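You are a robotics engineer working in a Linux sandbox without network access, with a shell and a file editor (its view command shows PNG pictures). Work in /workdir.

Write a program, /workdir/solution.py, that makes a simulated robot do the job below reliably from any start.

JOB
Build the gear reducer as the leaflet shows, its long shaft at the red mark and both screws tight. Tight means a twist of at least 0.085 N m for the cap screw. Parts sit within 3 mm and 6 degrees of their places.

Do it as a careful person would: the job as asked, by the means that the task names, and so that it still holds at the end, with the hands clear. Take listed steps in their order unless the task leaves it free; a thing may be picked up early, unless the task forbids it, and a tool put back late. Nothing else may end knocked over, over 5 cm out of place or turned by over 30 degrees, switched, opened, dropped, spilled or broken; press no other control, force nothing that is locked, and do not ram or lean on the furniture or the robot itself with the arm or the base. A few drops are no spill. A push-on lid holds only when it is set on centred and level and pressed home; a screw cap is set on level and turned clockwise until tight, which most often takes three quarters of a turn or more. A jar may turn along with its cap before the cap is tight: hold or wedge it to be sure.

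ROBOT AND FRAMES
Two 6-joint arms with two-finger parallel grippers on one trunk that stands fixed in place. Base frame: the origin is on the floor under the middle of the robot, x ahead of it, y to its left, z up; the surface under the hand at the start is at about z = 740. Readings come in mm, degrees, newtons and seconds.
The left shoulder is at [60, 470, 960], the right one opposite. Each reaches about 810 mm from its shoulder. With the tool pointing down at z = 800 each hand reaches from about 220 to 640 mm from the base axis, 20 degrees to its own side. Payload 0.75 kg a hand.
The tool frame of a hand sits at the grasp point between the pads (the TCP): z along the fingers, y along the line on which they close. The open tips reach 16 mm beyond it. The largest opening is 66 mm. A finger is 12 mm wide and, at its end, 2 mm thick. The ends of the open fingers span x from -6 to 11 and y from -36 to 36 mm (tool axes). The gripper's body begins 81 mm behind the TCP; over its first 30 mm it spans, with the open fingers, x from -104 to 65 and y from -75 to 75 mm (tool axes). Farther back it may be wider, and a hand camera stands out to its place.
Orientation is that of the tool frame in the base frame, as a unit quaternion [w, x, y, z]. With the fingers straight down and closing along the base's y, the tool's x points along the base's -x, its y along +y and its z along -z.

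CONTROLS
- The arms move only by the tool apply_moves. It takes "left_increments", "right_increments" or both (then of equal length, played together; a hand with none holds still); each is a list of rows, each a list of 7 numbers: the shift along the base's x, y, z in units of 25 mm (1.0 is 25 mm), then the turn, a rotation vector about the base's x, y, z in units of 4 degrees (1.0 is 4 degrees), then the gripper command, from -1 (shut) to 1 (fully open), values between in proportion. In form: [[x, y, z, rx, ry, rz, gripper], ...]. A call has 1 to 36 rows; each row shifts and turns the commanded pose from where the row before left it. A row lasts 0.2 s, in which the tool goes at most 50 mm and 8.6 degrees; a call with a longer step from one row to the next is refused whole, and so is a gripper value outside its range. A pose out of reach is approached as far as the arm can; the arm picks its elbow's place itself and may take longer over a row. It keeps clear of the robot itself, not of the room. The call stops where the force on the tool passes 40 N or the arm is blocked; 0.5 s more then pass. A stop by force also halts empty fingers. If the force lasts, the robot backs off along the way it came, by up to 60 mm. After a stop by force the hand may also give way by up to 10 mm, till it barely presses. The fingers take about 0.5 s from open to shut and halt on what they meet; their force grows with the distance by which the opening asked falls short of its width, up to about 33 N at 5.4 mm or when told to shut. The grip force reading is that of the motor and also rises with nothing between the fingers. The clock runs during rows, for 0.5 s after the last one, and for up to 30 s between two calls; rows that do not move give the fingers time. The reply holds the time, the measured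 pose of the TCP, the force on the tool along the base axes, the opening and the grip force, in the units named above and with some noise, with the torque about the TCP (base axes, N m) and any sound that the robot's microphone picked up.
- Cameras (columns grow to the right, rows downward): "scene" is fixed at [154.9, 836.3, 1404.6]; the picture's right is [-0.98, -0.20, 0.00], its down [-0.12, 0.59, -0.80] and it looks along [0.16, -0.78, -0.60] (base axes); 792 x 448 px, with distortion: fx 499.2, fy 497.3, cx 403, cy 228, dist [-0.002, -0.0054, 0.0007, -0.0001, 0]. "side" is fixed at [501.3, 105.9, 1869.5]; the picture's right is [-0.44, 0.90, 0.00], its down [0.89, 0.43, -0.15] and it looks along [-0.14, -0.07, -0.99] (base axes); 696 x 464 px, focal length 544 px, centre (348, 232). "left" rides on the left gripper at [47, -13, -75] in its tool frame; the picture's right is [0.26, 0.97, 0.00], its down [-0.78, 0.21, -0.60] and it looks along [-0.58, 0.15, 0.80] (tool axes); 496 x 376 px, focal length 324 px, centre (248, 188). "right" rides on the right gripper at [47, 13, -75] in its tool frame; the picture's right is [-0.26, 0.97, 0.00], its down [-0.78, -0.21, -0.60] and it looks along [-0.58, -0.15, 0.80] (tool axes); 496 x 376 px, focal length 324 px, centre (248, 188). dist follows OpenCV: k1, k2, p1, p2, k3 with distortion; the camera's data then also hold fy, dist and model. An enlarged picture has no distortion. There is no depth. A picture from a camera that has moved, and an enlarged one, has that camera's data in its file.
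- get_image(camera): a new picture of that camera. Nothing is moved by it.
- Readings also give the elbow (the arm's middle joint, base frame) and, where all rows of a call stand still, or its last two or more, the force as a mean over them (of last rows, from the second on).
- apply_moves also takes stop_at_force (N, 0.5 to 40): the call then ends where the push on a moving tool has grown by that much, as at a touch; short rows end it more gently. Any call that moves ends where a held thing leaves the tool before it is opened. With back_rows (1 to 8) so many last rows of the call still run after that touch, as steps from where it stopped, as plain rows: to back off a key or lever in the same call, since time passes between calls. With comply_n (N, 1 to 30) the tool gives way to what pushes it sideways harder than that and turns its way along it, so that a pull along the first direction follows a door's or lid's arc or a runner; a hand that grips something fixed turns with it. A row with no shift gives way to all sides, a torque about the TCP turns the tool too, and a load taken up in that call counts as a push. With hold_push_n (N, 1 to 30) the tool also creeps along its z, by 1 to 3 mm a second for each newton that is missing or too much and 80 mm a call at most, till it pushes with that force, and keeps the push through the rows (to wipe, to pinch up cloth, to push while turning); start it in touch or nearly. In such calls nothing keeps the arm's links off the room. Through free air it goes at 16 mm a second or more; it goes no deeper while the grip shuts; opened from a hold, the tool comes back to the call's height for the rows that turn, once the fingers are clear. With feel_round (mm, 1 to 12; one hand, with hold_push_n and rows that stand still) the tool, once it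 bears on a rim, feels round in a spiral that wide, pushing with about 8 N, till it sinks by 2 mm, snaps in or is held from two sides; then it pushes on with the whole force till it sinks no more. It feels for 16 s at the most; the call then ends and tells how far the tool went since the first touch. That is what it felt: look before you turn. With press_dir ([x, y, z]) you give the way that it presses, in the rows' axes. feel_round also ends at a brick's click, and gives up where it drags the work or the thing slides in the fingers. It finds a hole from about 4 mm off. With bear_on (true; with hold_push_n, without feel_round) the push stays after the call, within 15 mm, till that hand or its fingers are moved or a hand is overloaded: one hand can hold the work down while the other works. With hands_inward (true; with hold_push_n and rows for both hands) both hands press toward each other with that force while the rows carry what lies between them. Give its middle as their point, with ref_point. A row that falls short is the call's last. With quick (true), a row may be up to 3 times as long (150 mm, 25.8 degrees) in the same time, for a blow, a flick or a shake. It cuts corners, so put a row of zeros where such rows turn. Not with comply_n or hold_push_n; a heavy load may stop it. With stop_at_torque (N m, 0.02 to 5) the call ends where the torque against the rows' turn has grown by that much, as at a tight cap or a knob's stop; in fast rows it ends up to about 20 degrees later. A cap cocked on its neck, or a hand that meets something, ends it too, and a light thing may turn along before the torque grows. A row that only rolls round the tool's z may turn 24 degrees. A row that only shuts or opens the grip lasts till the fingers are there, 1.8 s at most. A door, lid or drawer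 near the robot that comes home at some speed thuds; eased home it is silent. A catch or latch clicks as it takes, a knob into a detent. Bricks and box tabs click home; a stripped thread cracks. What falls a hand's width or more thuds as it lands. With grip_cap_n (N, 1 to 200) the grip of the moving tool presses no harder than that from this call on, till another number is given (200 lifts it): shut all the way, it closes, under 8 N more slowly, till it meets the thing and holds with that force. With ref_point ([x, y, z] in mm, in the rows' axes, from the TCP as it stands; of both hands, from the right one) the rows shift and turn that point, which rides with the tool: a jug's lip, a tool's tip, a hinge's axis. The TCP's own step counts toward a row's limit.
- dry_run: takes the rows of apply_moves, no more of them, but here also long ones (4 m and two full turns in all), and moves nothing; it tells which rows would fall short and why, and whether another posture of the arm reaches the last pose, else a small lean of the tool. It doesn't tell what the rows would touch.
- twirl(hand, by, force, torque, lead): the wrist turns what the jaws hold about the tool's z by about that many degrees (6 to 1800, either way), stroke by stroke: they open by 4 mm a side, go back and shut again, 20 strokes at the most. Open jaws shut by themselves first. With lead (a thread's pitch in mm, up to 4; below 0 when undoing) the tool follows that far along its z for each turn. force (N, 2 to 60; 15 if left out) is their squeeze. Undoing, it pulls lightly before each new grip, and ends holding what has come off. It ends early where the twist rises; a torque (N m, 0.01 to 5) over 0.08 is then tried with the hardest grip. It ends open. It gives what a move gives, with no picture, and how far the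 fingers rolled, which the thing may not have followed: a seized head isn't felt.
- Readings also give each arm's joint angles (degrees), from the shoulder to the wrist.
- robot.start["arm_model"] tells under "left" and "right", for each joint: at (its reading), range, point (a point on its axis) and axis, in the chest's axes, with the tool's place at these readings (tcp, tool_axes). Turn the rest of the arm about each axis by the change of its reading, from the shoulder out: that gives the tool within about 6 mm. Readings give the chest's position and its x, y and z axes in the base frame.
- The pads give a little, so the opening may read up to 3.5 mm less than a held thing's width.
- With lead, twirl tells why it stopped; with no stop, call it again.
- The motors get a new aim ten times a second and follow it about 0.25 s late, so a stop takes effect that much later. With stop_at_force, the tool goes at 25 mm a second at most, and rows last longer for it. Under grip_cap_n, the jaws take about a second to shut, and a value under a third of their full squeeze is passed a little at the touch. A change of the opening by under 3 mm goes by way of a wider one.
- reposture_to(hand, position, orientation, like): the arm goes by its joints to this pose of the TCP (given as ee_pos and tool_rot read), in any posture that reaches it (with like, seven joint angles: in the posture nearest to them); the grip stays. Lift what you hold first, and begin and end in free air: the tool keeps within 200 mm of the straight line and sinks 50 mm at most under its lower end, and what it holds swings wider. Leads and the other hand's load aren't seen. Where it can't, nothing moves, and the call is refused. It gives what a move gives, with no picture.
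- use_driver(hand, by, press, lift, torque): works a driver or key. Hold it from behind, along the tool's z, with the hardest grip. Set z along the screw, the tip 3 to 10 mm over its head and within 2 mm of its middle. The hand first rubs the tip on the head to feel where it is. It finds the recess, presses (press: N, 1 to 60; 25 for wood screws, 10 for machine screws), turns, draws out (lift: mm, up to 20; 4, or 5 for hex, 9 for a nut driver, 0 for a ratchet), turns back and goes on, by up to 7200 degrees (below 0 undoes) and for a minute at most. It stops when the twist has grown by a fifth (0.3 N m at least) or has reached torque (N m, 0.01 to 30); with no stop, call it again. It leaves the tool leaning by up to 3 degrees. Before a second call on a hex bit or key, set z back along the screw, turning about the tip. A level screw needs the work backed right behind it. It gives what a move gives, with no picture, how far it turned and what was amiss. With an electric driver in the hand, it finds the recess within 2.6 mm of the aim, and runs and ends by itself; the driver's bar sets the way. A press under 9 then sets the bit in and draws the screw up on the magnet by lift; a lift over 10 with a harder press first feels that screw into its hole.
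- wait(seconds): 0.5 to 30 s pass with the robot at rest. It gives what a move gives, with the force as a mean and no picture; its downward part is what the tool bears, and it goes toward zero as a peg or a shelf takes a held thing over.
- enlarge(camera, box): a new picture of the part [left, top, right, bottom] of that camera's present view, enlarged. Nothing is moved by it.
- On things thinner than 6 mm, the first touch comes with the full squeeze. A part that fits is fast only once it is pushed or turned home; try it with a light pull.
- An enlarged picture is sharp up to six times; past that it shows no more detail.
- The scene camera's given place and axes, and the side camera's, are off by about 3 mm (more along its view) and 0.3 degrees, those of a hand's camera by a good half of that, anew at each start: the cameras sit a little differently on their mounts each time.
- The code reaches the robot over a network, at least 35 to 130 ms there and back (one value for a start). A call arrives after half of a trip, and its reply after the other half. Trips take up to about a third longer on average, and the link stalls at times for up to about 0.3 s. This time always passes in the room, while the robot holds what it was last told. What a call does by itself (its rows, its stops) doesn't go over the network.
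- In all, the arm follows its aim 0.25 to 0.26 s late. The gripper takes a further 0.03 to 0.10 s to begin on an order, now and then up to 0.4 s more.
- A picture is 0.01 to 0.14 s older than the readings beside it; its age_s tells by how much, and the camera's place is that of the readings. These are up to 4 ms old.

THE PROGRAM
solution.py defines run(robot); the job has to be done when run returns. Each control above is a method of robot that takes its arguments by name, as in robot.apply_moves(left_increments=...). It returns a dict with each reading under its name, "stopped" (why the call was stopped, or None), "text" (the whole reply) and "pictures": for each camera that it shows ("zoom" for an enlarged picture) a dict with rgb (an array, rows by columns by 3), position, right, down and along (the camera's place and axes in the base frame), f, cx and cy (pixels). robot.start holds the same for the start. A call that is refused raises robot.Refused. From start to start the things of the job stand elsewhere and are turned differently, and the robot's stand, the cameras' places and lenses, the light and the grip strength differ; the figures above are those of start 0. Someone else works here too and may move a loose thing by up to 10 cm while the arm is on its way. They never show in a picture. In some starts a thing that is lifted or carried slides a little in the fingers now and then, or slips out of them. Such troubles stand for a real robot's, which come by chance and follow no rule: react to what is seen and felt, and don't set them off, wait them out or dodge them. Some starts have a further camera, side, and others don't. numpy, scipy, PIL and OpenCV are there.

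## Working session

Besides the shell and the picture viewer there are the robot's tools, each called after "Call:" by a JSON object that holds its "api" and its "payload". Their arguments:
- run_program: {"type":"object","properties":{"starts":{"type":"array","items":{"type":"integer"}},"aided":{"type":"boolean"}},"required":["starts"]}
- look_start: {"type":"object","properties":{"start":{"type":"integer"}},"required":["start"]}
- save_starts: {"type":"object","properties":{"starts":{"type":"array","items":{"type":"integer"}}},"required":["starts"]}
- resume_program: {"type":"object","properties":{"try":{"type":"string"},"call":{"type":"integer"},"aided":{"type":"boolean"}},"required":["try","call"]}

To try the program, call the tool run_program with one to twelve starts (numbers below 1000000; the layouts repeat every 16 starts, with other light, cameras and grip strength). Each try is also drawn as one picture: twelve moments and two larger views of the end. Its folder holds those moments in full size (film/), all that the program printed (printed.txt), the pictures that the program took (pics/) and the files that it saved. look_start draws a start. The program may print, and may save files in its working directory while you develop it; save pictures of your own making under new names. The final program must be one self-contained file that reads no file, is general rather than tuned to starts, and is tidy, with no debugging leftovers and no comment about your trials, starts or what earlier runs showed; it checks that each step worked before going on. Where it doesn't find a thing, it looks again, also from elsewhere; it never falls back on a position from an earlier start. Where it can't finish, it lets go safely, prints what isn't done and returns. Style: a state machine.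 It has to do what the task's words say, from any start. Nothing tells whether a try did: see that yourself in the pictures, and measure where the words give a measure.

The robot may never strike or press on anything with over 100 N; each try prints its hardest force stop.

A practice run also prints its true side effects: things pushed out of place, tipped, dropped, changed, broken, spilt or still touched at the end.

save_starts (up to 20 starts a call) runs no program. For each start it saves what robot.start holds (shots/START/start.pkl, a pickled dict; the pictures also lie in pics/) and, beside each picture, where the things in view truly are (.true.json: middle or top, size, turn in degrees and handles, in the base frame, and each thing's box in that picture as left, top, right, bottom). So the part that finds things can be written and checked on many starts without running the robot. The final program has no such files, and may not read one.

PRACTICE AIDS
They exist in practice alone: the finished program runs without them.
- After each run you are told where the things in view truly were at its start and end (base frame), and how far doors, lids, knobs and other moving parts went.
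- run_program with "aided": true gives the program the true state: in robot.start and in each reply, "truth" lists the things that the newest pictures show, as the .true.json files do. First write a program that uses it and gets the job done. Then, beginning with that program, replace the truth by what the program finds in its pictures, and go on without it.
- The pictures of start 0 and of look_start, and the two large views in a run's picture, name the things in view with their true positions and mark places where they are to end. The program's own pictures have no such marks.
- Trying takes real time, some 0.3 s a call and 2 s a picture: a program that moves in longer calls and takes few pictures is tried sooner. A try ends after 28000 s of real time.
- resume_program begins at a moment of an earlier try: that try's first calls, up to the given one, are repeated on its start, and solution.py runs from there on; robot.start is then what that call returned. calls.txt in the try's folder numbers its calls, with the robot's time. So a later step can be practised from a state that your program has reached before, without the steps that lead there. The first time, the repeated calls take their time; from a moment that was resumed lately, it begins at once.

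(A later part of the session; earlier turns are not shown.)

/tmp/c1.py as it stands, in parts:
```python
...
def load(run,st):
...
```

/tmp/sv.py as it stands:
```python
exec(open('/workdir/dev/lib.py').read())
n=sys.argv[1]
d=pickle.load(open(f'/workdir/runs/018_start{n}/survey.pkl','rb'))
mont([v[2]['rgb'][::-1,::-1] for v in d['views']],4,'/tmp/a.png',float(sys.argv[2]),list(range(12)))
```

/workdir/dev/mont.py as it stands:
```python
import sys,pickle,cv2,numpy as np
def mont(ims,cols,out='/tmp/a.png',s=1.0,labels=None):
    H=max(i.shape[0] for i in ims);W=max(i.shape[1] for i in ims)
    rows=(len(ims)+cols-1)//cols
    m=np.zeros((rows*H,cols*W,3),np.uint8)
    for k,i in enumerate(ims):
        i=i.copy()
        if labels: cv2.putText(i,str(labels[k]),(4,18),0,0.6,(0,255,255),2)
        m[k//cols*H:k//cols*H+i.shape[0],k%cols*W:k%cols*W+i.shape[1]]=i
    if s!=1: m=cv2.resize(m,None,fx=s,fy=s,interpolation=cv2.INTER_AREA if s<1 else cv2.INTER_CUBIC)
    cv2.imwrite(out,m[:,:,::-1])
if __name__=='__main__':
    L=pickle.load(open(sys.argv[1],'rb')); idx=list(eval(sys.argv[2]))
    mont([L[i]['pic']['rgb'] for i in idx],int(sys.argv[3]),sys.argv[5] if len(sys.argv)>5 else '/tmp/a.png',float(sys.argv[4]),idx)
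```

```bash
cd /workdir; cat dev/test_x1.py dev/test_calib.py dev/stub.py dev/sv.py; cat dev/src_ctx4/70_fitting.py
```

```text
import os,json,traceback
def tr(b,name):
    T=b.robot.last.get('truth',[]);T=T['things'] if isinstance(T,dict) else T
    return [(t['centre'],t['yaw'],t['tilt']) for t in T if t['name'].split()[-1]==name.split()[-1] and norm(np.array(t['centre'][:2])-b.reducer.pose[:2,3])<100]
def survey(b):
    out=[]
    for arm,sg in zip(b.arms,(1,-1)):
        b.make_way_for(arm)
        for bearing,r,pitch in ((5,300,-20),(5,450,-5),(-22,470,0),(-28,310,-20),(-58,400,-15),(-44,490,0)):
            T=hand_pose(np.r_[arm.shoulder[:2]+r*unit(sg*bearing),b.table+250],sg*bearing,pitch)
            b.travel(arm,T);v=b.look(arm);out.append((arm.side,v.joints,b.robot.last['pictures'][arm.side],b.robot.last.get('truth'),arm.opening()))
    return out
def find_again(b,arm,thing,turns):
    s=thing.shape;v=b.look(arm,b.outline(thing,14));others=b.bodies([thing])
    m=fit(v,s,thing.pose,STANDING,14,turns,others);m=fit(v,s,m.pose,STANDING,0,(0,),others)
    say('inspect',s.name,m.quality,m.count,to_twist(inv(thing.pose)@m.pose),show(s.name,v,(s,m.pose,others)));return m
def hold(b,arm,thing,heading,pitch):
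    s=thing.shape;b.make_way_for(arm);arm.grip=min(s.width+2*GAP,66)
    up=shift(z=s.height-s.pinch+25)
    turns=np.arange(-4,4.1,2) if s.period>100 else s.turns()-s.period/2
    for k in range(2):
        b.travel(arm,up@hand_on(s,thing.pose,heading,pitch));m=find_again(b,arm,thing,turns);old=thing.pose
        thing.pose=upright([*m.pose[:2,3],old[2,3]],yaw_of(m.pose))
        if s.period<100: heading+=yaw_of(old)-yaw_of(thing.pose)
        if norm(m.pose[:2,3]-old[:2,3])<6: break
    G=hand_on(s,thing.pose,heading,pitch)
    arm.settle(shift(z=s.height-s.pinch+8)@G,2.5);arm.line(G,10);arm.settle(G,1.2);e2=to_twist(inv(G)@arm.tool())
    arm.set_grip(0)
    say('grasp',e2[3:],'open',arm.opening())
    if arm.opening()<3: raise Setback('empty')
    H=inv(arm.tool())@thing.pose;H[1,3]-=carry(H,[[0,0,s.pinch]])[0,1]
    arm.load,arm.in_hand=thing,H;b.things.remove(thing)
    r=arm.line(shift(z=12)@arm.tool(),4);r=r or arm.line(shift(z=22 if s is not SCREW else 30)@arm.tool(),10)
    if r: say('lifted',r)
def sight_held(b,arm,v=None):
    s=arm.load.shape
    v=v or b.look(arm,b.outline(Thing(s,arm.tool()@arm.in_hand),6))
    m=fit(v,s,v.tool@arm.in_hand,(3,3,3,2,2,1.5),3,pivot=s.pinch);m=fit(v,s,m.pose,(3,3,3,2,2,1.5),0,pivot=s.pinch)
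    H=inv(v.tool)@m.pose;say('held',m.quality,m.count,to_twist(inv(arm.in_hand)@H),show('held',v,(s,m.pose,())))
    if m.quality>.4: arm.in_hand=H
def sight(b,arm,step):
    s=arm.load.shape;R=b.reducer;A=R.shape;sight_held(b,arm)
    v=b.look(arm,b.outline(Thing(s,R.pose@step.place@shift(z=step.entry*(s is SCREW))),45));others=Thing(s,v.tool@arm.in_hand).bodies()
    n=fit(v,A,R.pose,(.3,.3,1,3,3,1),4,others=others)
    say('base',n.quality,n.count,to_twist(inv(R.pose)@n.pose),show('align',v,(A,n.pose,others)))
    if n.quality>.4 and n.count>35: R.pose=upright([*n.pose[:2,3],R.pose[2,3]],yaw_of(n.pose))
    if s is SCREW:
        t=[t for t in A.things if t.shape is BAR][0];pt=inv(t.pose)@step.place@shift(z=step.entry)
        k=fit(v,BAR,R.pose@t.pose,(.3,.3,.5,2,2,.7),3,others=others)
        d=(inv(R.pose)@k.pose@pt)[:3,3]-(step.place@shift(z=step.entry))[:3,3];say('hole',k.quality,k.count,d,show('target',v,(BAR,k.pose,others)))
        if k.quality>.5: return d*[1,1,0]
    return np.zeros(3)
def aim(arm,P,want):
    turn=yaw_of(inv(P)@want@inv(arm.in_hand));return P@spin(180*np.round(turn/180) if arm.load.shape.period==180 else turn)
def let_go(b,arm,rise):
    s=arm.load.shape;T=arm.tool()@arm.in_hand;arm.set_grip(s.width+2*RELEASE_GAP);arm.load=None
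    arm.line(shift(z=8)@arm.tool(),4);arm.grip=min(66,s.width+2*GAP);arm.line(shift(z=rise)@arm.tool(),10);return T
def put(b,arm,step,heading,pitch,trials=0):
    s=step.shape;R=b.reducer;want=hand_on(s,R.pose@step.place,heading,pitch)
    b.travel(arm,shift(z=step.entry+22)@aim(arm,R.pose@step.place,want)@inv(arm.in_hand));off=sight(b,arm,step)
    P=aim(arm,R.pose@step.place,want);rng=np.random.default_rng(b.n)
    for k in range(trials):
        e=rng.normal(0,1,3)*[.8,.8,.3];f=Fitting(b,arm,step,P@upright([*e[:2],0],e[2]));t0=b.robot.t;cure=('tilt','feel')[k%2]
        say(' trial',cure,e);getattr(f,cure)(step.entry,0);h=f.height()
        if h<step.entry-1: f.move(shift(z=max(step.play-6,-2.5)),3)
        say('RESULT',s.name.split()[-1],cure,pitch,'in' if f.height()<step.play else 'OUT',h,Fitting(b,arm,step,P).where(),b.robot.t-t0)
        arm.line(shift(z=step.entry+4)@arm.tool(),3,free=False);arm.line(shift(z=step.entry+22)@P@inv(arm.in_hand),8)
        if k%3==2 or k==trials-1: sight(b,arm,step);P=aim(arm,R.pose@step.place,want)
    f=Fitting(b,arm,step,P)
    if s is SCREW:
        f.P=pose(p=R.pose[:3,:3]@off)@P
        for k in range(4):
            if f.height()>step.entry-2.2: f.feel(step.entry,k)
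        f.P=P
    try: f.run()
    except Setback as e: say('FAILED',e)
    if s is SCREW: f.move(shift(z=2),2);say('  sunk',f.where(),arm.force())
    T=let_go(b,arm,min(step.entry,25)+17)
    t=Thing(s,R.pose@upright(step.place[:3,3],yaw_of(inv(R.pose)@T)));v=b.look(arm,b.outline(t,30));others=b.bodies()
    m=fit(v,s,t.pose@shift(z=4.5*(s is SCREW)),(1,1,5,1,1,5),2,others=others);n=fit(v,R.shape,R.pose,(.3,.3,1,3,3,1),2,others=t.bodies())
    say('check',m.quality,m.count,to_twist(inv(n.pose@step.place)@m.pose),n.quality,n.count,show('check',v,(s,m.pose,others),(R.shape,n.pose,t.bodies())),tr(b,s.name))
    t.pose=inv(R.pose)@t.pose;R.shape.things.append(t)
    arm.line(shift(z=max(step.entry-20,5))@arm.tool(),15)
def stand(b,arm,spot,pitch,gap):
    t=arm.load;s=t.shape;P=upright([*spot,b.table]);want=hand_on(s,P,b.bearing_of(arm,spot),pitch)
    b.travel(arm,shift(z=25)@want);sight_held(b,arm);P=aim(arm,P,want);G=P@inv(arm.in_hand)
    arm.line(shift(z=6)@G,7);arm.settle(shift(z=3)@G,.8);arm.line(shift(z=gap)@G,1.5);w=to_twist(inv(P)@arm.tool()@arm.in_hand)
    T=let_go(b,arm,s.height-s.pinch+17);t.pose=upright([*T[:2,3],b.table],yaw_of(T));b.things.append(t)
    say('STOOD',s.name,pitch,gap,w);m=find_again(b,arm,t,(0,));return m.quality>.5
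def tighten(b,arm,step,quick):
    R=b.reducer;head=(R.pose@step.place@shift(z=SCREW.shank+3+4.5))[:3,3];top=lambda:head+box_points(-14,14,-14,14,-14,14,28)
    b.make_way_for(arm);arm.grip=19;own=[t for t in R.shape.things if t.shape is SCREW and norm(t.pose[:2,3]-step.place[:2,3])<5];R.shape.things.remove(own[0])
    best=[]
    for p in (0,10,20,30,40):
        h=b.bearing_of(arm,head);T=hand_pose(head,h,p)
        if arm.ease(T)>0: lo,hi=free_turns(b,arm,T,head,120,hand_points(20,False));best.append((hi-lo-p,p,h+lo,h+hi))
    _,pitch,lo,hi=max(best);say('range',best)
    b.travel(arm,hand_pose(head+[0,0,15],hi,pitch));arm.line(hand_pose(head+[0,0,3],hi,pitch),7)
    bar=[t for t in R.shape.things if t.shape is BAR][0]
    def see(tag):
        v=b.look(arm,top());oth=Thing(BAR,R.pose@bar.pose).bodies();g=upright(head-[0,0,SCREW.shank+3])
        m=max((fit(v,SCREW,g@shift(z=dz),(.3,.3,1,1.5,1.5,3),2,others=oth,pivot=SCREW.shank) for dz in(-2,0,2)),key=lambda m:m.quality);p=carry(m.pose,[[0,0,SCREW.shank+3]])[0]
        say('   seen',m.quality,m.count,p[:2]-head[:2],'level',p[2]-b.table,show(tag,v,(SCREW,m.pose,oth)))
        if m.quality>.5: head[:]=p;head[2]=max(head[2],b.table+105)
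    see('free');total=0;k=0;opt=dict(quick=True) if quick else {};turn=15 if quick else 8
    while total<2600 and k<14:
        arm.settle(hand_pose(head+[0,0,.7],hi,pitch),1.2);at=lambda h:(arm.tool()@inv(hand_pose(np.zeros(3),h,pitch)))[:3,3]-head;w=at(hi);arm.set_grip(0);w2=at(hi)
        hs=np.linspace(hi,lo,14)[1:];dz=(hi-hs)/360
        r=arm.follow(arm.joints(hand_pose(np.c_[0*hs+head[0],0*hs+head[1],np.maximum(head[2]-dz+.3,b.table+105.5)],hs,pitch)),45,turn,free=False,**opt);total+=hi-lo
        say('stroke',k,total,b.robot.t,w,w2,at(lo),arm.opening(),arm.force(),arm.reply[arm.side+'_moment'],wrap(yaw_of(arm.tool()@pose(DOWN))-lo),r or '',arm.reply['text'].split('chest axes')[-1][55:200].strip())
        arm.set_grip(19);hs=np.linspace(lo,hi,14)[1:];arm.follow(arm.joints(hand_pose(head+[0,0,1.5],hs,pitch)),45,turn,**opt)
        see('stroke %d'%k);k+=1
    arm.line(shift(z=30)@arm.tool(),8);R.shape.things+=own
def best_leg(b,step,arms=None):
    s=step.shape;best=[]
    for arm in arms or b.arms:
        putting=grip_costs(b,arm,s,b.reducer.pose@step.place,step.entry+20,hand_points(s.width+2*RELEASE_GAP,False))
        for t in b.things:
            if t.shape is s:
                leg=Leg(arm,s,grip_costs(b,arm,s,t.pose,40,hand_points(s.width+2*GAP),[t]),putting,s.period!=180);best.append((leg.cost,leg,t))
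    return min(best,key=lambda x:x[0])
def do(b,step,trials=0):
    c,leg,t=best_leg(b,step);say('=====',step.shape.name,leg.arm.side,c,leg.pitch,leg.take,leg.put,b.robot.calls,b.robot.t)
    if c==np.inf: return
    hold(b,leg.arm,t,leg.take,leg.pitch);put(b,leg.arm,step,leg.put,leg.pitch,trials)
def grab(b,arm,t,pitch):
    c=grip_costs(b,arm,t.shape,t.pose,40,hand_points(t.shape.width+2*GAP),[t])[list(PITCHES).index(pitch)];hold(b,arm,t,HEADINGS[c.argmin()],pitch)
def run(robot):
    n=int(os.getcwd().split('start')[-1])
    robot=Counted(robot);b=Bench(robot);truth_things(robot,b);T0=b.reducer.pose.copy();b.n=n
    if n%16==0: b.things+=[Thing(SCREW,upright([522,-157,749])),Thing(SCREW,upright([534,-189,749])),Thing(Fixture('driver',20,[cylinder(5,0,60),cylinder(18,60,130)]),upright([551,-238,740])),Thing(Fixture('block',70,[block(-65,65,-29,29,0,30)]),upright([536,-198,740],-70))]
    calibrate_all(b,6)
    for t in b.things:
        if t is not b.reducer: t.pose=b.reducer.pose@inv(T0)@t.pose
    if n<80:
        views=survey(b);pickle.dump(dict(views=views,errors=[a.errors for a in b.arms],table=b.table,base=b.reducer.pose,things=[(t.shape.name,t.pose) for t in b.things],mounts=[a.mount for a in b.arms]),open('survey.pkl','wb'))
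    S=leaflet();L,Rt=b.arms
    try:
        if n%16:
            costs=[best_leg(b,S[k])[0]+best_leg(b,S[k+3])[0] for k in range(3)];say('costs',costs);k=int(np.argmin(costs))
            do(b,S[k],8);do(b,S[k+3],6)
        elif n in(64,80):
            for k in (0,3,6,13,15): do(b,S[k])
            tighten(b,Rt,S[15],n==80);do(b,S[16])
        else:
            t=[t for t in b.things if t.shape is SCREW][0]
            for pitch,gap in [(0,.5),(20,0),(30,-1),(10,1.5),(35,.5),(0,-2)][::1 if n==96 else -1]:
                grab(b,Rt,t,pitch)
                if not stand(b,Rt,np.array([365,-175.]),pitch,gap): break
            for s,pitch,gap in ((LONG_SHAFT,0,.5),(LONG_SHAFT,25,0),(STEPPED_SHAFT,15,-1),(SHORT_SHAFT,30,1.5)):
                t=[t for t in b.things if t.shape is s][0];grab(b,L,t,pitch)
                stand(b,L,np.array({LONG_SHAFT:(440,520),STEPPED_SHAFT:(400,620),SHORT_SHAFT:(330,510)}[s]),pitch,gap)
    except Exception: traceback.print_exc()
    finally: pickle.dump(dict(moves=MOVES,presses=PRESSES),open('log.pkl','wb'))
    for a in b.arms: b.park(a)

def truth_things(robot,bench):
    names={'ball bearing':BEARING,'long shaft':LONG_SHAFT,'short shaft':SHORT_SHAFT,'stepped shaft':STEPPED_SHAFT,'small gear':SMALL_GEAR,'large gear':LARGE_GEAR,'bridge bar':BAR,'hand wheel':WHEEL}
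    T=robot.start['truth'];T=T['things'] if isinstance(T,dict) else T
    for t in T:
        s=Assembly() if t['name']=='reducer base' else names.get(t['name']) or (BLUE_HOUSING if t['size'][2]>21 else GREEN_HOUSING)
        th=Thing(s,upright([*t['centre'][:2],t['foot_top_z'][0]],t['yaw']));bench.things.append(th)
        if t['name']=='reducer base': bench.reducer=th
def spread_out(arm,tools,count):
    q=arm.joints(tools)*[2,2,2,1,1,.6];chosen=[int(np.argmax(tools[:,2,3]))]
    while len(chosen)<min(count,len(q)):
        chosen.append(int(np.argmax(np.min(norm(q[:,None]-q[chosen],axis=2),axis=1))))
    order=[chosen.pop(0)]
    while chosen:
        k=min(chosen,key=lambda k:norm(q[k]-q[order[-1]]));chosen.remove(k);order.append(k)
    return tools[order]
def calibrate_all(b,count=7):
    for arm in b.arms: b.note_fingers(arm,b.robot.start['pictures'][arm.side]);say('seat',arm.errors[6:12]);b.park(arm)
    for arm in b.arms:
        b.make_way_for(arm)
        tools=b.viewpoints(arm,b.reducer.pose[:3,3]+[0,0,30],(250,320,400),(-10,5,20,35),(-40,-20,0,20,40),(-15,0,15),40)
        tools=tools[tools[:,2,3]>b.table+170]
        for k,T in enumerate(spread_out(arm,tools,count)):
            b.travel(arm,T)
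            v=b.look(arm,b.outline(b.reducer,40 if k==0 else 10))
            m=fit(v,BASE,b.reducer.pose,LOOSELY,60 if k==0 else 20,(-6,-3,0,3,6) if k==0 else (0,))
            for _ in range(2): m=fit(v,BASE,m.pose,LOOSELY)
            pass
            if m.quality>.5: b.note_sighting(arm,v,m);b.reducer.pose=b.calibrate()
"""kinematic stub: catches crashes only"""
import sys,pickle,os,json,numpy as np
sys.path.insert(0,'/workdir');n=int(sys.argv[1]);os.makedirs(f'/tmp/x_start{n}',exist_ok=True);os.chdir(f'/tmp/x_start{n}')
import solution as S
from scipy.spatial.transform import Rotation as Ro
s0=pickle.load(open(f'/workdir/shots/{n%32}/start.pkl','rb'));s0['truth']=json.load(open(f'/workdir/shots/0/pics/000_side.true.json'))
class R:
    start=s0;Refused=ValueError
    def __init__(s): s.A={k:S.Arm(s,k) for k in('left','right')};s.T={k:a.read() for k,a in s.A.items()};s.o=dict(left=66,right=66);s.t=0
    def rep(s,**k):
        r=dict(s0);r['t']=s.t
        for a,T in s.T.items():
            x,y,z,w=Ro.from_matrix(T[:3,:3]).as_quat();r[a+'_tool_rot']=[w,x,y,z];r[a+'_ee_pos']=T[:3,3].tolist();r[a+'_opening']=s.o[a]
        r.update(k);return r
    def apply_moves(s,**k):
        for a,arm in s.A.items():
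            for row in k.get(a+'_increments',[]):
                row=np.array(row);assert np.linalg.norm(row[:3])<=2 and np.linalg.norm(row[3:6])<=2.15*(3 if k.get('quick') else 1) and abs(row[6])<=1,row
                C=arm.command;arm.command=S.pose(Ro.from_rotvec(row[3:6]*4,degrees=True).as_matrix()@C[:3,:3],C[:3,3]+25*row[:3]);s.o[a]=max(33*(row[6]+1),8);s.t+=.2
                q=arm.inverse(arm.command);q0=arm.inverse(s.T[a]);sag,f=arm.slack(q0);sag,f=arm.slack(q-sag);s.T[a]=arm.forward(np.clip(q0,q-sag-f,q-sag+f))
        s.t+=.6;return s.rep()
    def twirl(s,**k): return s.rep()
    def get_image(s,camera):
        r=s.enlarge(camera,0);r['pictures'][camera]=r['pictures']['zoom'];return r
    def enlarge(s,camera,box):
        if camera=='scene': return s.rep()
        C=s.T[camera]@s.A[camera].mount;p=dict(s0['pictures'][camera]);p.update(position=C[:3,3],right=C[:3,0],down=C[:3,1],along=C[:3,2]);return s.rep(pictures={'zoom':p})
S.fit=lambda v,m,g,*a,**k:S.Match(g,.9,99,np.eye(6))
S.show=lambda *a:''
S.run(R())
exec(open('/workdir/dev/lib.py').read())
class FakeRobot:
    def __init__(s,n): s.start=pickle.load(open(f'/workdir/shots/{n%16}/start.pkl','rb'))
def load_survey(n,calibrated=True):
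    d=pickle.load(open(f'/workdir/runs/018_start{n}/survey.pkl','rb'));b=Bench(FakeRobot(n));V=[]
    for a,e,m in zip(b.arms,d['errors'],d['mounts']): a.errors,a.mount=(e if calibrated else e*np.r_[[0]*6,[1]*6,[0]*6]),m
    for side,q,pic,truth,opening in d['views']:
        a=b.arms[side=='right'];tool=a.at(q);v=View(pic,tool@a.lens(),finger_bodies(tool,opening));v.tool,v.joints,v.arm=tool,q,a;V.append(v)
    b.table=d['table'] if calibrated else 740.
    return b,V,d
SURVEYS=(64,65,66,67,68,69,71,73,75)


# ---------------------------------------------------------------- fitting a held thing into its place

def about(point, T):
    """The motion T carried out about the point."""
    return pose(p=point) @ T @ pose(p=-np.asarray(point))


def free_turns(bench, arm, tool, axis, limit, points, room=1.0):
    """How far, clockwise (negative) and the other way, the tool can swing about an upright axis."""
    ends = []
    for sign in (-1, 1):
        turns = sign * np.arange(0, limit + 1, 5.0)
        tools = about(axis, spin(turns)) @ tool
        clearance = bench.clearance(tools, points, limit=10)
        fine = (arm.ease(tools) > 0) & (clearance > min(room, clearance[0] - 0.5))
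        ends.append(turns[max(np.argmin(np.r_[fine, False]) - 1, 0)])
    return ends


class Fitting:
    """Takes what the arm holds down into the place P, past the catches of its step."""

    def __init__(self, bench, arm, step, P):
        self.bench, self.arm, self.step, self.shape, self.P = bench, arm, step, step.shape, P

    def where(self):
        """Turn and shift of the held thing from its place."""
        return to_twist(inv(self.P) @ self.arm.tool() @ self.arm.in_hand)

    def height(self):
        return self.where()[5]

    def tool_for(self, T):
        return self.P @ T @ inv(self.arm.in_hand)

    def move(self, T, speed, **options):
        self.arm.line(self.tool_for(T), speed, free=False, **options)
        if "left the tool" in (self.arm.reply["stopped"] or ""):
            raise Setback("the %s slipped from the fingers" % self.shape.name)

    def tilt(self, level, attempt):
        """Dips the near side of its rim in first, draws it against the wall there, and rights it."""
        toward = carry(inv(self.P), [self.arm.shoulder])[0, :2]
        if self.shape.period:
            low, way, angle, dip = np.sign(toward) * [26.7, 21.7], np.sign(toward) * [0.64, 0.77], 6.5, 4.0
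        else:
            low, way, angle, dip = self.shape.radius * toward / norm(toward), toward / norm(toward), 9.0, 2.5

        def at(lean, along, z):
            return shift(*along * way, level + z) @ about([*low, 0], from_twist([-lean * way[1], lean * way[0], 0, 0, 0, 0]))

        self.arm.line(self.tool_for(at(angle, -3.5, 7)), 7)
        self.arm.settle(self.tool_for(at(angle, -3.5, 2)), 1.2)
        log = []  #dev
        for waypoint in ((angle, -3.5, -dip - 1), (angle, 2.5, -dip - 1.5), (0, 2, -dip - 2.5)):
            self.move(at(*waypoint), 1.6, turn=1.6)
            log += [self.where(), self.arm.force()]  #dev
        say("   tilt", way, *log)  #dev

    def feel(self, level, attempt):
        """Goes straight in, and feels round for the hole if that fails."""
        aside = 0.9 * unit(137.5 * attempt) * min(attempt, 1)
        self.arm.line(self.tool_for(shift(*aside, level + 5)), 7)
        if level == self.step.entry:
            self.arm.settle(self.tool_for(shift(*aside, level + 2.5)), 0.8)
        before = self.where()  #dev
        self.move(shift(*aside, level - 4), 2)
        say("   straight", before, self.where(), self.arm.force())  #dev
        if self.height() > level - 2.2:
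            self.arm.press([np.eye(4)] * 3, 6, feel_round=3 + min(attempt, 2))
            say("   felt", self.where(), self.arm.reply["stopped"], self.arm.reply["text"].split("chest axes")[-1][55:330].replace("\n", "|"))  #dev

    def roll(self, level, attempt):
        """Turns it under a light push till the hexagon or the teeth engage."""
        axis = self.P[:3, 3]
        back, ahead = free_turns(self.bench, self.arm, self.tool_for(shift(z=level)), axis, 55, hand_points(self.shape.width, False), 3)
        if attempt:
            self.arm.line(self.tool_for(shift(z=level + 4) @ spin(self.where()[2])), 4)
            self.arm.line(self.tool_for(shift(z=level + 4) @ spin(min(ahead, 25))), 7)
            self.P, back = self.P @ spin(min(ahead, 25)), back - min(ahead, 25)
        elif self.height() > level + 6:
            self.move(shift(z=level + 4), 6)
        before = self.where()  #dev
        self.move(shift(z=level - 3.5), 2)
        say("   straight", before, self.where(), self.arm.force())  #dev
        if self.height() > level - 2.2:
            turn = max(back, -55) if -back >= min(ahead, 25) or attempt else ahead
            self.arm.press(about(axis, spin(np.linspace(0, turn, 11)[1:])), 3)
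            say("   rolled", turn, self.where(), self.arm.reply["stopped"])  #dev
            self.P = self.P @ spin(self.where()[2])

    def run(self):
        for level, cure in self.step.catches:
            for attempt in range(5):
                if self.height() < level - 2.2:
                    break
                getattr(self, cure)(level, attempt)
            if self.height() >= level - 2.2:
                raise Setback("the %s hangs %.0f mm above its place" % (self.shape.name, self.height()))
        while self.height() > self.step.play:
            before = self.height()
            self.move(shift(z=max(before - 9, -2.5)), 4)
            say("   down", self.where(), self.arm.force())  #dev
            if self.height() > max(before - 1.5, self.step.play):
                raise Setback("the %s sticks %.0f mm above its place" % (self.shape.name, self.height()))
```

View /workdir/start0/pics/000_side.png

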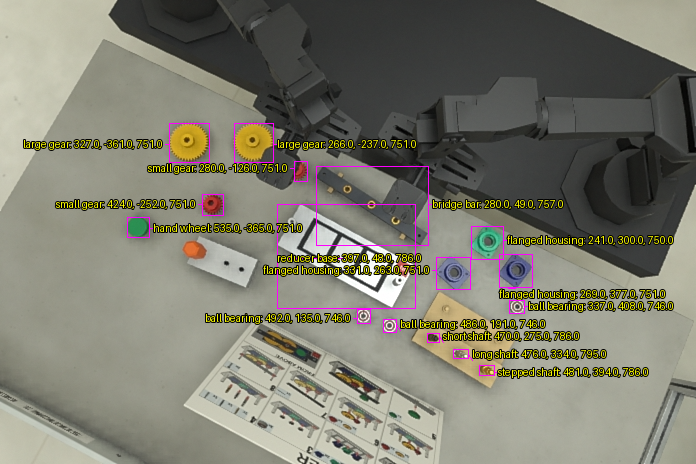

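```bash
cd /workdir; ls runs; ls runs/018_start64 | head -30; cat dev/lib.py | head -30; cat dev/ov.py; grep -h "RESULT\|rolled\|felt" runs/018_start65/printed.txt | cut -c1-260 | head -40
```

```text
002_start0
003_start0
004_start0
005_start0
006_start0
007_start0
008_start0
009_start0
010_start0
011_start0
011_start4
011_start9
012_start3
012_start9
013_start0
014_start0
015_start32
015_start48
017_start0
017_start16
017_start32
017_start48
018_start112
018_start64
018_start65
018_start66
018_start67
018_start68
018_start69
018_start71
018_start73
018_start75
018_start80
018_start96
calls.txt
film
film.png
log.pkl
o001.jpg
o002.jpg
o003.jpg
o004.jpg
o005.jpg
o006.jpg
o007.jpg
o008.jpg
o009.jpg
o010.jpg
o011.jpg
o012.jpg
o013.jpg
o014.jpg
o015.jpg
o016.jpg
o017.jpg
o018.jpg
o019.jpg
o020.jpg
o021.jpg
o022.jpg
o023.jpg
o024.jpg
o025.jpg
o026.jpg
import sys,pickle,glob,json,time; sys.path.insert(0,'/workdir/dev')
for f in sorted(glob.glob('/workdir/src/*.py')): exec(compile(open(f).read(),f,'exec'))
from mont import mont
np.set_printoptions(suppress=True,precision=2,linewidth=170)
def overlay(v,model,T,others=(),s=1.0,im=None,gamma=.8):
    if im is None: im=cv2.resize((255*(v.rgb/255)**gamma).astype(np.uint8),None,fx=s,fy=s,interpolation=cv2.INTER_CUBIC)
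    E=visible_edges(v,model,T,list(others))
    if len(E)==0: return im
    L=inv(v.T)@T;scale=v.focal/carry(L,E[:,:3])[:,2].mean();noise=np.hypot(.45,.1*scale)
    f,n,c=v.search(L,E,max(2,.4*model.grain*scale));U=v.project(carry(L,E[:,:3]));good=(abs(((f-U)*n).sum(1))<2*noise)&(c>5)
    for u,g in zip((U+.5)*s-.5,good): cv2.circle(im,tuple(np.round(u*8).astype(int)),9,(0,255,255) if g else (255,0,255),-1,cv2.LINE_AA,3)
    return im
def run_pics(folder):
    out=[]
    for f in sorted(glob.glob(f'/workdir/runs/{folder}/pics/*.png')):
        d=json.load(open(f[:-4]+'.json'));d['rgb']=cv2.imread(f)[:,:,::-1].copy();d['file']=f;out.append(d)
    return out
def shapefit(V,Ts,make,p,fixed=(),reaches=(3,2,2),tilt=10):
    keys=[k for k in p if k not in fixed];x=np.r_[[p[k] for k in keys],np.zeros(6*len(V))];p0=x[:len(keys)].copy();T00=list(Ts)
    for reach in reaches:
        M=[]
        for v,T in zip(V,Ts):
            eye=inv(T)[:3,3];E,bodies=make(p,eye);m,n,c=v.search(T,E,reach);W=v.T@T
            M.append((m,n,unhidden(E[:,:3],eye,bodies,-.45)&unhidden(carry(W,E[:,:3]),v.T[:3,3],v.screens,1)&(c>8)&v.inside(m),eye))
        def f(x):
            q={**p,**dict(zip(keys,x))};o=[(x[:len(keys)]-p0)*.3]
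            for i,(v,T,(m,n,ok,eye)) in enumerate(zip(V,T00,M)):
                y=x[len(keys)+6*i:][:6];E=make(q,eye)[0]
                o+=[((v.project(carry(T@from_twist(y),E[ok,:3]))-m[ok])*n[ok]).sum(1),y/[tilt,tilt,10,10,10,10]]
            return np.concatenate(o)
import sys,cv2,glob;sys.path.insert(0,'/workdir/dev')
from mont import mont
run=glob.glob('/workdir/runs/'+sys.argv[1].replace(':','*_start'))[0];idx=list(eval(sys.argv[2]))
ims=[cv2.imread(f'{run}/o{i:03d}.jpg') for i in idx];ims=[i[:,:,::-1] for i in ims if i is not None]
mont(ims,int(sys.argv[3]) if len(sys.argv)>3 else 3,'/tmp/a.png',float(sys.argv[4]) if len(sys.argv)>4 else 1.0)
RESULT housing tilt 30.0 OUT 4.8 [-0.02 -0.55  0.25  1.19  1.79  4.8 ] 13.0
   felt [-0.35 -2.12  0.6   1.42  2.1   0.92] None 1.0]]
RESULT housing feel 30.0 in 0.92 [ 0.44 -0.24  0.61  1.38  0.71  0.17] 25.5
RESULT housing tilt 30.0 OUT 3.54 [-0.9  -0.41 -0.1  -0.39  1.37  3.54] 16.5
   felt [ 0.99 -0.35  0.73 -0.61  0.8   0.63] stopped in row 3 (left hand): it sank and bears again, or is held from two sides; the commanded pose is now the measured one .0001, 1.0]]|stopped in row 3 (left hand): it sank and bears again, or is held from two s
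RESULT housing feel 30.0 in 0.63 [-0.36 -0.38  0.97 -0.4   1.23  0.39] 22.9
RESULT housing tilt 30.0 OUT 4.53 [-0.35 -0.6  -0.45  0.5   1.43  4.53] 16.7
   felt [  0.02  -1.59   1.9  -11.95 -16.43   4.45] None 1.0]]
RESULT housing feel 30.0 OUT 4.45 [  0.01  -1.59   1.49 -13.13 -15.9    4.45] 22.7
RESULT housing tilt 30.0 OUT 4.4 [ 0.14 -0.6   0.14  1.56  1.46  4.4 ] 12.7
   felt [ 0.62 -3.33  0.61  0.29  1.56  0.81] stopped in row 3 (left hand): it sank and bears again, or is held from two sides; the commanded pose is now the measured one 1.0]]|stopped in row 3 (left hand): it sank and bears again, or is held from two sides; t
RESULT housing feel 30.0 in 0.81 [ 0.23 -0.22  0.52 -0.21  1.39  1.57] 23.8
RESULT bearing tilt 20.0 in 5.43 [-0.5   0.1   0.67 -0.45 -1.42  5.34] 15.7
RESULT bearing feel 20.0 in 5.42 [-0.25  0.04 -0.12 -0.33 -0.62  5.33] 10.5
RESULT bearing tilt 20.0 OUT 8.05 [-0.61 -0.02 -0.48 -0.22  1.08  8.05] 17.2
RESULT bearing feel 20.0 in 5.43 [-0.28 -0.11  0.7  -0.12 -1.32  5.05] 6.5
RESULT bearing tilt 20.0 in 6.18 [-0.46  0.33  0.05  0.17 -0.05  5.28] 16.1
   felt [-1.32  0.72  0.95 -2.47 -7.26  8.63] None 1.0]]
RESULT bearing feel 20.0 OUT 8.63 [-1.32  0.72  0.53 -3.58 -6.8   8.63] 26.4
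```

```bash
cd /workdir; for r in 017_start16 017_start32 015_start32; do echo $r; grep -h "=====\|straight\|rolled\|felt\|down\|FAILED\|check" runs/$r/printed.txt | cut -c1-200 | sed -n '1,200p' | awk '/gear|bar|wheel|screw/{p=1} p' | head -50; done | head -120
```

```text
017_start16
===== small gear left 2.75 20.0 40.0 20.0 372 663.9
check 0.54 37 [ -0.1    0.5  -39.16  -1.17  -0.56   1.46] 0.58 179 [o33] [([399.0, 108.0, 794.0], -119.0, 0)]
===== large gear right 2.06 15.0 330.0 150.0 404 717.2
017_start32
===== small gear left 2.8 25.0 40.0 70.0 304 576.8
rolled [  3.75   2.17 -52.41  -1.57   1.13  37.49] , 1.0]] [o32] [([399.0, 109.0, 813.0], -173.0, 1), ([396.0, 48.0, 804.0], -123.0, 0), ([393.0, -11.0, 804.0], -144.0, 0)]
check 0.58 45 [  0.6   -2.39 -19.89  -0.68   0.02   0.93] 0.53 98 [o33] [([400.0, 109.0, 794.0], -113.0, 0)]
===== large gear right 2.07 15.0 330.0 150.0 336 631.4
rolled [ -2.31   0.59 -54.12  -1.38   0.81  36.71]  [o37] [([400.0, 108.0, 813.0], -173.0, 0), ([397.0, 47.0, 805.0], -145.0, 1), ([393.0, -11.0, 804.0], -144.0, 0)]
rolled [ -0.75  -0.16 -68.06  -0.58   0.25  -0.05]  [o39] [([400.0, 108.0, 813.0], -161.0, 0), ([398.0, 47.0, 805.0], -157.0, 1), ([393.0, -11.0, 804.0], -144.0, 0)]
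check 0.82 72 [ -0.76  -1.95 114.25   1.51   1.45  -2.2 ] 0.5 106 [o40] [([400.0, 109.0, 794.0], -95.0, 0), ([398.0, 46.0, 794.0], 22.0, 0)]
===== small gear right 1.28 15.0 110.0 150.0 371 693.9
rolled [  1.23  -2.07 -53.92   1.53  -1.5   18.19]  [o44] [([400.0, 109.0, 813.0], -155.0, 0), ([397.0, 46.0, 805.0], -166.0, 2), ([393.0, -11.0, 804.0], -144.0, 0)]
check 0.84 67 [ -0.52  -0.34 -16.85   1.49   3.07  -0.85] 0.39 78 [o45] [([400.0, 109.0, 794.0], -90.0, 0), ([398.0, 47.0, 794.0], 17.0, 0), ([398.0, 47.0, 816.0], -108.0, 0)]
===== large gear right 0.55 0.0 310.0 150.0 398 737.9
rolled [  1.77   1.26 -13.51  -3.72   5.75  13.85]  [o49] [([400.0, 109.0, 813.0], -154.0, 0), ([398.0, 47.0, 804.0], -166.0, 0), ([393.0, -16.0, 805.0], -142.0, 6)]
check 0.91 100 [  -1.18    0.52 -154.93   -1.31    1.1    -0.87] 0.44 45 [o50] [([400.0, 109.0, 794.0], -89.0, 0), ([397.0, 47.0, 794.0], 17.0, 0), ([397.0, 47.0, 816.0], -110.0, 0), ([395.0, -13.0, 8
===== bridge bar left 0.47 0.0 0.0 0.0 434 798.3
check 0.38 27 [-0.27 -2.52  0.02  1.17  1.51  5.  ] 0.39 65 [o53] [([398.0, 42.0, 856.0], -91.0, 9)]
===== screw left inf 0.0 0.0 0.0 478 872.0
===== screw right 0.52 5.0 60.0 140.0 478 872.0
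check 0.19 5 [ 0.58  0.66 78.6   1.15 -0.69  0.55] 0.62 16 [o85] []
===== hand wheel right 3.01 25.0 310.0 150.0 663 1395.0
rolled [ -2.08   0.45 -33.33  -0.29  -0.33  16.07]  [o90] [([400.0, 108.0, 813.0], -153.0, 1), ([397.0, 47.0, 804.0], -165.0, 0), ([395.0, -13.0, 804.0], -128.0, 0)]
check 0.05 3 [ -0.07  -1.22 159.2   -1.03  -1.38  -2.21] 0.18 4 [o91] []
015_start32
===== bridge bar left 0.47 0.0 0.0 0.0 27 58.4
check 0.85 87 [-0.36 -0.1   0.35  1.03  0.26  1.02] 1.0 52 [o3] [([397.0, 46.0, 837.0], -92.0, 0)]
===== screw right 0.16 0.0 60.0 140.0 50 102.5
twirl 177.8 [ 2.75 -0.45  9.97] 15.6 the grip shut on nothing  s rolled: 150.0
stopped: the grip shut on nothing ['stopped', 'text', 't', 'fingers rolled', 'strokes', 'truth', 'pictures'] [o8]
twirl 180.1 [ 2.85 -0.45  9.97] 15.6 the jaws are shut, and hold nothing  s rolled: 0.0
stopped: the jaws are shut, and hold nothing ['stopped', 'text', 't', 'fingers rolled', 'strokes', 'truth', 'pictures'] [o9]
twirl 182.3 [ 2.84 -0.45 10.06] 15.6 the jaws are shut, and hold nothing  s rolled: 0.0
stopped: the jaws are shut, and hold nothing ['stopped', 'text', 't', 'fingers rolled', 'strokes', 'truth', 'pictures'] [o10]
twirl 184.7 [ 2.74 -0.44 10.06] 15.6 the jaws are shut, and hold nothing  s rolled: 0.0
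stopped: the jaws are shut, and hold nothing ['stopped', 'text', 't', 'fingers rolled', 'strokes', 'truth', 'pictures'] [o11]
twirl 187.0 [ 2.85 -0.35 10.06] 15.5 the jaws are shut, and hold nothing  s rolled: 0.0
stopped: the jaws are shut, and hold nothing ['stopped', 'text', 't', 'fingers rolled', 'strokes', 'truth', 'pictures'] [o12]
check 0.74 31 [ 0.71 -1.55 79.95 -1.8   0.78 -2.67] 0.3 12 [o13] []
===== screw right 6.4 40.0 350.0 150.0 90 192.3
```

```bash
cd /workdir; grep -v "^inspect\|^held" runs/018_start80/printed.txt | cut -c1-250 | sed -n '1,200p' | awk '/===== bridge/{p=1} p' | head -80
```

```text
===== bridge bar left 0.48 0.0 0.0 0.0 98 178.8
grasp [ 0.92 -0.39 -0.41] open 27.6
base 1.0 27 [ 0.02 -0.01 -0.04  0.6  -0.55  0.44] [o15]
   straight [ 0.12 -0.11  0.19  0.54  0.1  35.19] [ 0.21 -0.35  0.15  0.36  0.01 28.01] [ 1.2 -0.7 -0.8]
   felt [ 0.78 -0.9  -0.25  1.52 -0.16  0.34] None .0001, 1.0]]|stops so far: 1, the hardest at 42 N
check 0.9 97 [ 0.02  0.41  0.8  -0.18 -1.47  2.18] 0.98 56 [o16] [([396.0, 47.0, 837.0], -92.0, 0)]
===== screw right 0.27 5.0 60.0 140.0 122 230.0
grasp [-0.51 -0.76 -0.14] open 8.5
base 0.68 30 [ 0.96  1.4   0.94  0.18 -1.84  0.99] [o19]
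hole 0.62 18 [ 3.61 -2.93  6.62] [o20]
   straight [ 0.22 -0.11  0.17  0.57  0.41 34.25] [ 0.41  0.02  0.25 -1.22  1.21 26.1 ] [1.3 1.  1.9]
   straight [-0.21  0.28  0.18 -2.39 -0.99 23.16] [ 0.11  0.08 -0.16 -1.69  0.53 13.09] [-2.9 -1.4  0.7]
   down [-0.29  0.22 -0.07 -0.87  0.09  4.71] [-2.1 -1.8 10.4]
  sunk [ 0.02  0.17  0.21 -0.73  0.38  4.66] [-0.8 -0.8  8.6]
check 0.83 38 [-1.26 -0.81 78.32 -1.86  0.28  3.11] 0.87 26 [o21] []
range [(np.float64(240.0), 0, np.float64(-70.31791796244897), np.float64(169.68208203755103)), (np.float64(230.0), 10, np.float64(-70.31791796244897), np.float64(169.68208203755103)), (np.float64(220.0), 20, np.float64(-70.31791796244897), np.float64
   seen 0.96 44 [-1.55 -0.32] level 109.11 [o22]
stroke 0 240.0 289.9 [0.71 0.81 1.13] [ 0.83 -0.16  1.16] [-0.53  0.89  0.46] 8.4 [2.8 1.9 0.7] [0.02, 0.1, 0.02] 0.06  .0001, 1.0]]
stops so far: 1, the hardest at 42 N
   seen 0.85 39 [0.05 0.06] level 108.62 [o23]
stroke 1 480.0 302.1 [-0.11  0.53  1.12] [-0.14  0.03  1.25] [-0.46 -0.05  0.44] 8.2 [ 2.2  2.4 -0.3] [0.04, 0.02, 0.05] 0.23  tops so far: 1, the hardest at 42 N
   seen 0.78 36 [0.04 0.06] level 107.8 [o24]
stroke 2 720.0 314.9 [ 0.54 -0.64  0.66] [ 0.47 -0.31  0.54] [-0.71  0.55 -0.05] 8.5 [ 3.4  4.3 -1.4] [-0.07, 0.08, 0.0] 0.06  tops so far: 1, the hardest at 42 N
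   seen 0.76 35 [-0.2  -0.01] level 106.68 [o25]
stroke 3 960.0 327.6 [-0.08 -0.55  1.09] [-0.15 -0.31  1.18] [-0.09 -0.01  0.28] 8.2 [ 2.4  2.5 -0.1] [0.01, -0.07, 0.03] 0.16  tops so far: 1, the hardest at 42 N
   seen 0.74 34 [-0.24 -0.11] level 105.83 [o26]
stroke 4 1200.0 340.1 [-0.08 -0.86  0.82] [-0.44 -0.32 -0.17] [ 0.12 -0.42 -0.57] 8.5 [ 1.2  0.4 -4.5] [0.09, 0.01, 0.02] 0.22  tops so far: 1, the hardest at 42 N
   seen 0.74 34 [ 0.01 -0.23] level 105.65 [o27]
stroke 5 1440.0 351.4 [-0.94  0.51  0.5 ] [-1.15 -0.01  0.51] [ 0.27 -0.97 -0.2 ] 8.5 [ 2.   1.9 -0.6] [0.13, 0.01, 0.0] -0.1  tops so far: 1, the hardest at 42 N
   seen 0.94 33 [0.32 0.16] level 104.95 [o28]
stroke 6 1680.0 363.6 [-0.54  0.07  1.14] [-0.54 -0.26  1.26] [-0.29 -0.52  0.76] 8.2 [1.3 0.6 0.1] [0.03, 0.1, 0.0] 0.16  .0001, 1.0]]
stops so far: 1, the hardest at 42 N
   seen 0.91 32 [-0.14  0.1 ] level 104.48 [o29]
stroke 7 1920.0 375.9 [-0.53  0.36  0.65] [-0.7  -0.23  0.54] [-0.17 -0.35  0.16] 8.4 [2.3 2.  0.8] [-0.1, 0.12, 0.06] 0.32  1.0]]
stops so far: 1, the hardest at 42 N
   seen 0.88 29 [-0.38 -0.28] level 103.32 [o30]
stroke 8 2160.0 387.1 [-0.22  0.77  1.43] [-0.12  0.17  1.43] [ 0.3  -0.1   0.75] 8.4 [-0.5 -0.4  1.1] [0.02, -0.13, 0.02] 0.48  tops so far: 1, the hardest at 42 N
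   seen 0.97 32 [-0.09  0.14] level 102.8 [o31]
stroke 9 2400.0 399.3 [-0.03 -0.56  1.38] [-0.46 -0.12  1.46] [ 0.28 -0.58  0.66] 8.8 [ 5.1  5.  -0.8] [-0.07, 0.08, 0.02] -0.1  tops so far: 1, the hardest at 42 N
   seen 0.91 30 [0.21 0.03] level 103.07 [o32]
stroke 10 2640.0 411.6 [ 0.17 -0.85  0.36] [ 0.01 -0.67  0.56] [ 0.08 -1.77  0.47] 8.6 [ 0.2 -2.3 -0.2] [0.01, -0.13, 0.04] 0.07  1.0]]
stops so far: 1, the hardest at 42 N
   seen 0.88 29 [-0.12 -0.29] level 102.74 [o33]
===== hand wheel right 3.4 30.0 220.0 150.0 218 419.3
grasp [0.39 0.3  0.56] open 40.9
base 0.4 25 [-0.2  -0.14  0.99  0.96 -2.23 -0.27] [o36]
   straight [ 0.07  0.23  0.02 -1.04  1.7  21.49] [ 0.09  0.09 -0.01 -1.13 -0.57 11.98] [1.  2.6 0.6]
   down [-0.13  0.08  0.1  -0.93 -1.33  8.66] [ 4.   7.3 -0.1]
   down [-0.3   0.39  0.09 -1.84 -1.14  6.34] [ 4.5  8.  -0.2]
   down [ 0.26 -0.11  0.11 -0.32  0.39 -2.52] [-1.2 -3.5  0.4]
check 0.84 37 [ -0.69   0.36 -63.24  -0.24   6.63  -4.55] 0.62 16 [o37] [([401.0, 106.0, 853.0], -157.0, 0)]
```

```bash
cd /workdir; ls runs/018_start80/pics | head -20; head -30 runs/018_start80/calls.txt | cut -c1-150; du -sh runs; df -h . | tail -1; grep -h "felt" runs/018*/printed.txt | sed 's/.*\] //' | cut -c1-200 | sort | uniq -c | sort -rn | head; python3 - <<'P'
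import pickle
s=pickle.load(open('/workdir/shots/0/start.pkl','rb'));print(s.keys());print(s['text'][:1500])
P
```

```text
000_left.json
000_left.png
000_right.json
000_right.png
000_scene.json
000_scene.png
000_side.json
000_side.png
005_zoom.json
005_zoom.png
008_zoom.json
008_zoom.png
010_zoom.json
010_zoom.png
013_zoom.json
013_zoom.png
015_zoom.json
015_zoom.png
018_zoom.json
018_zoom.png
1 3.3 s apply_moves
2 7.1 s apply_moves
3 11.1 s apply_moves
4 11.2 s enlarge
5 15.9 s apply_moves
6 16.0 s enlarge
7 19.3 s apply_moves
8 19.4 s enlarge
9 23.7 s apply_moves
10 23.7 s enlarge
11 26.8 s apply_moves
12 26.8 s enlarge
13 31.3 s apply_moves
14 31.3 s enlarge
15 35.9 s apply_moves
16 40.8 s apply_moves
17 40.9 s enlarge
18 45.0 s apply_moves
19 45.1 s enlarge
20 47.6 s apply_moves
21 47.6 s enlarge
22 51.1 s apply_moves
23 51.2 s enlarge
24 54.4 s apply_moves
25 54.5 s enlarge
26 57.4 s apply_moves
27 57.5 s enlarge
28 63.8 s apply_moves
29 66.9 s apply_moves
30 66.9 s enlarge
592M	runs
/dev/vda        252G  2.2G   79G   3% /
     15 None 1.0]]
     10 stopped in row 3 (left hand): it sank and bears again, or is held from two sides; the commanded pose is now the measured one .0001, 1.0]]|stopped in row 3 (left hand): it sank and bears again, or is h
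      9 stopped in row 3 (left hand): it sank and bears again, or is held from two sides; the commanded pose is now the measured one 1.0]]|stopped in row 3 (left hand): it sank and bears again, or is held fro
      6 stopped in row 3 (left hand): it sank and bears again, or is held from two sides; the commanded pose is now the measured one topped in row 3 (left hand): it sank and bears again, or is held from two s
      4 None .0001, 1.0]]
      2 stopped in row 3 (right hand): it sank and bears again, or is held from two sides; the commanded pose is now the measured one topped in row 3 (right hand): it sank and bears again, or is held from two
      1 stopped in row 3 (right hand): it sank and bears again, or is held from two sides; the commanded pose is now the measured one 1.0]]|stopped in row 3 (right hand): it sank and bears again, or is held f
      1 None .0002, 1.0]]
      1 None .0001, 1.0]]|stops so far: 1, the hardest at 42 N
dict_keys(['stopped', 'text', 't', 'left_ee_pos', 'left_tool_rot', 'left_wrist_force', 'left_moment', 'left_opening', 'left_gripper_force', 'left_joint angles', 'left_elbow', 'right_ee_pos', 'right_tool_rot', 'right_wrist_force', 'right_moment', 'right_opening', 'right_gripper_force', 'right_joint angles', 'right_elbow', 'chest position', 'chest axes', 'pictures', 'arm_model'])
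t: 0.0
left_ee_pos: [263.4, 119.3, 1069.6]
left_tool_rot: [-0.003, 0.002, 1.0, 0.007]
left_wrist_force: [-0.8, 0.2, 0.2]
left_moment: [-0.01, 0.02, 0.01]
left_opening: 66.1
left_gripper_force: 0.0
left_joint angles: [59.9, 9.8, 0.0, 75.7, 0.0, 95.5, 59.7]
left_elbow: [115.5, 372.2, 1248.0]
right_ee_pos: [280.2, -66.3, 1053.0]
right_tool_rot: [-0.004, -0.003, 1.0, -0.007]
right_wrist_force: [0.7, 0.3, -0.2]
right_moment: [-0.02, -0.04, -0.01]
right_opening: 65.9
right_gripper_force: 0.0
right_joint angles: [61.4, 21.6, 0.0, 61.6, 0.1, 97.8, 61.0]
right_elbow: [135.8, -325.0, 1217.5]
chest position: [0.1, -0.0, 960.0]
chest axes: [[1.0, -0.0002, 0.0], [0.0002, 1.0, 0.0], [0.0, 0.0, 1.0]]
```

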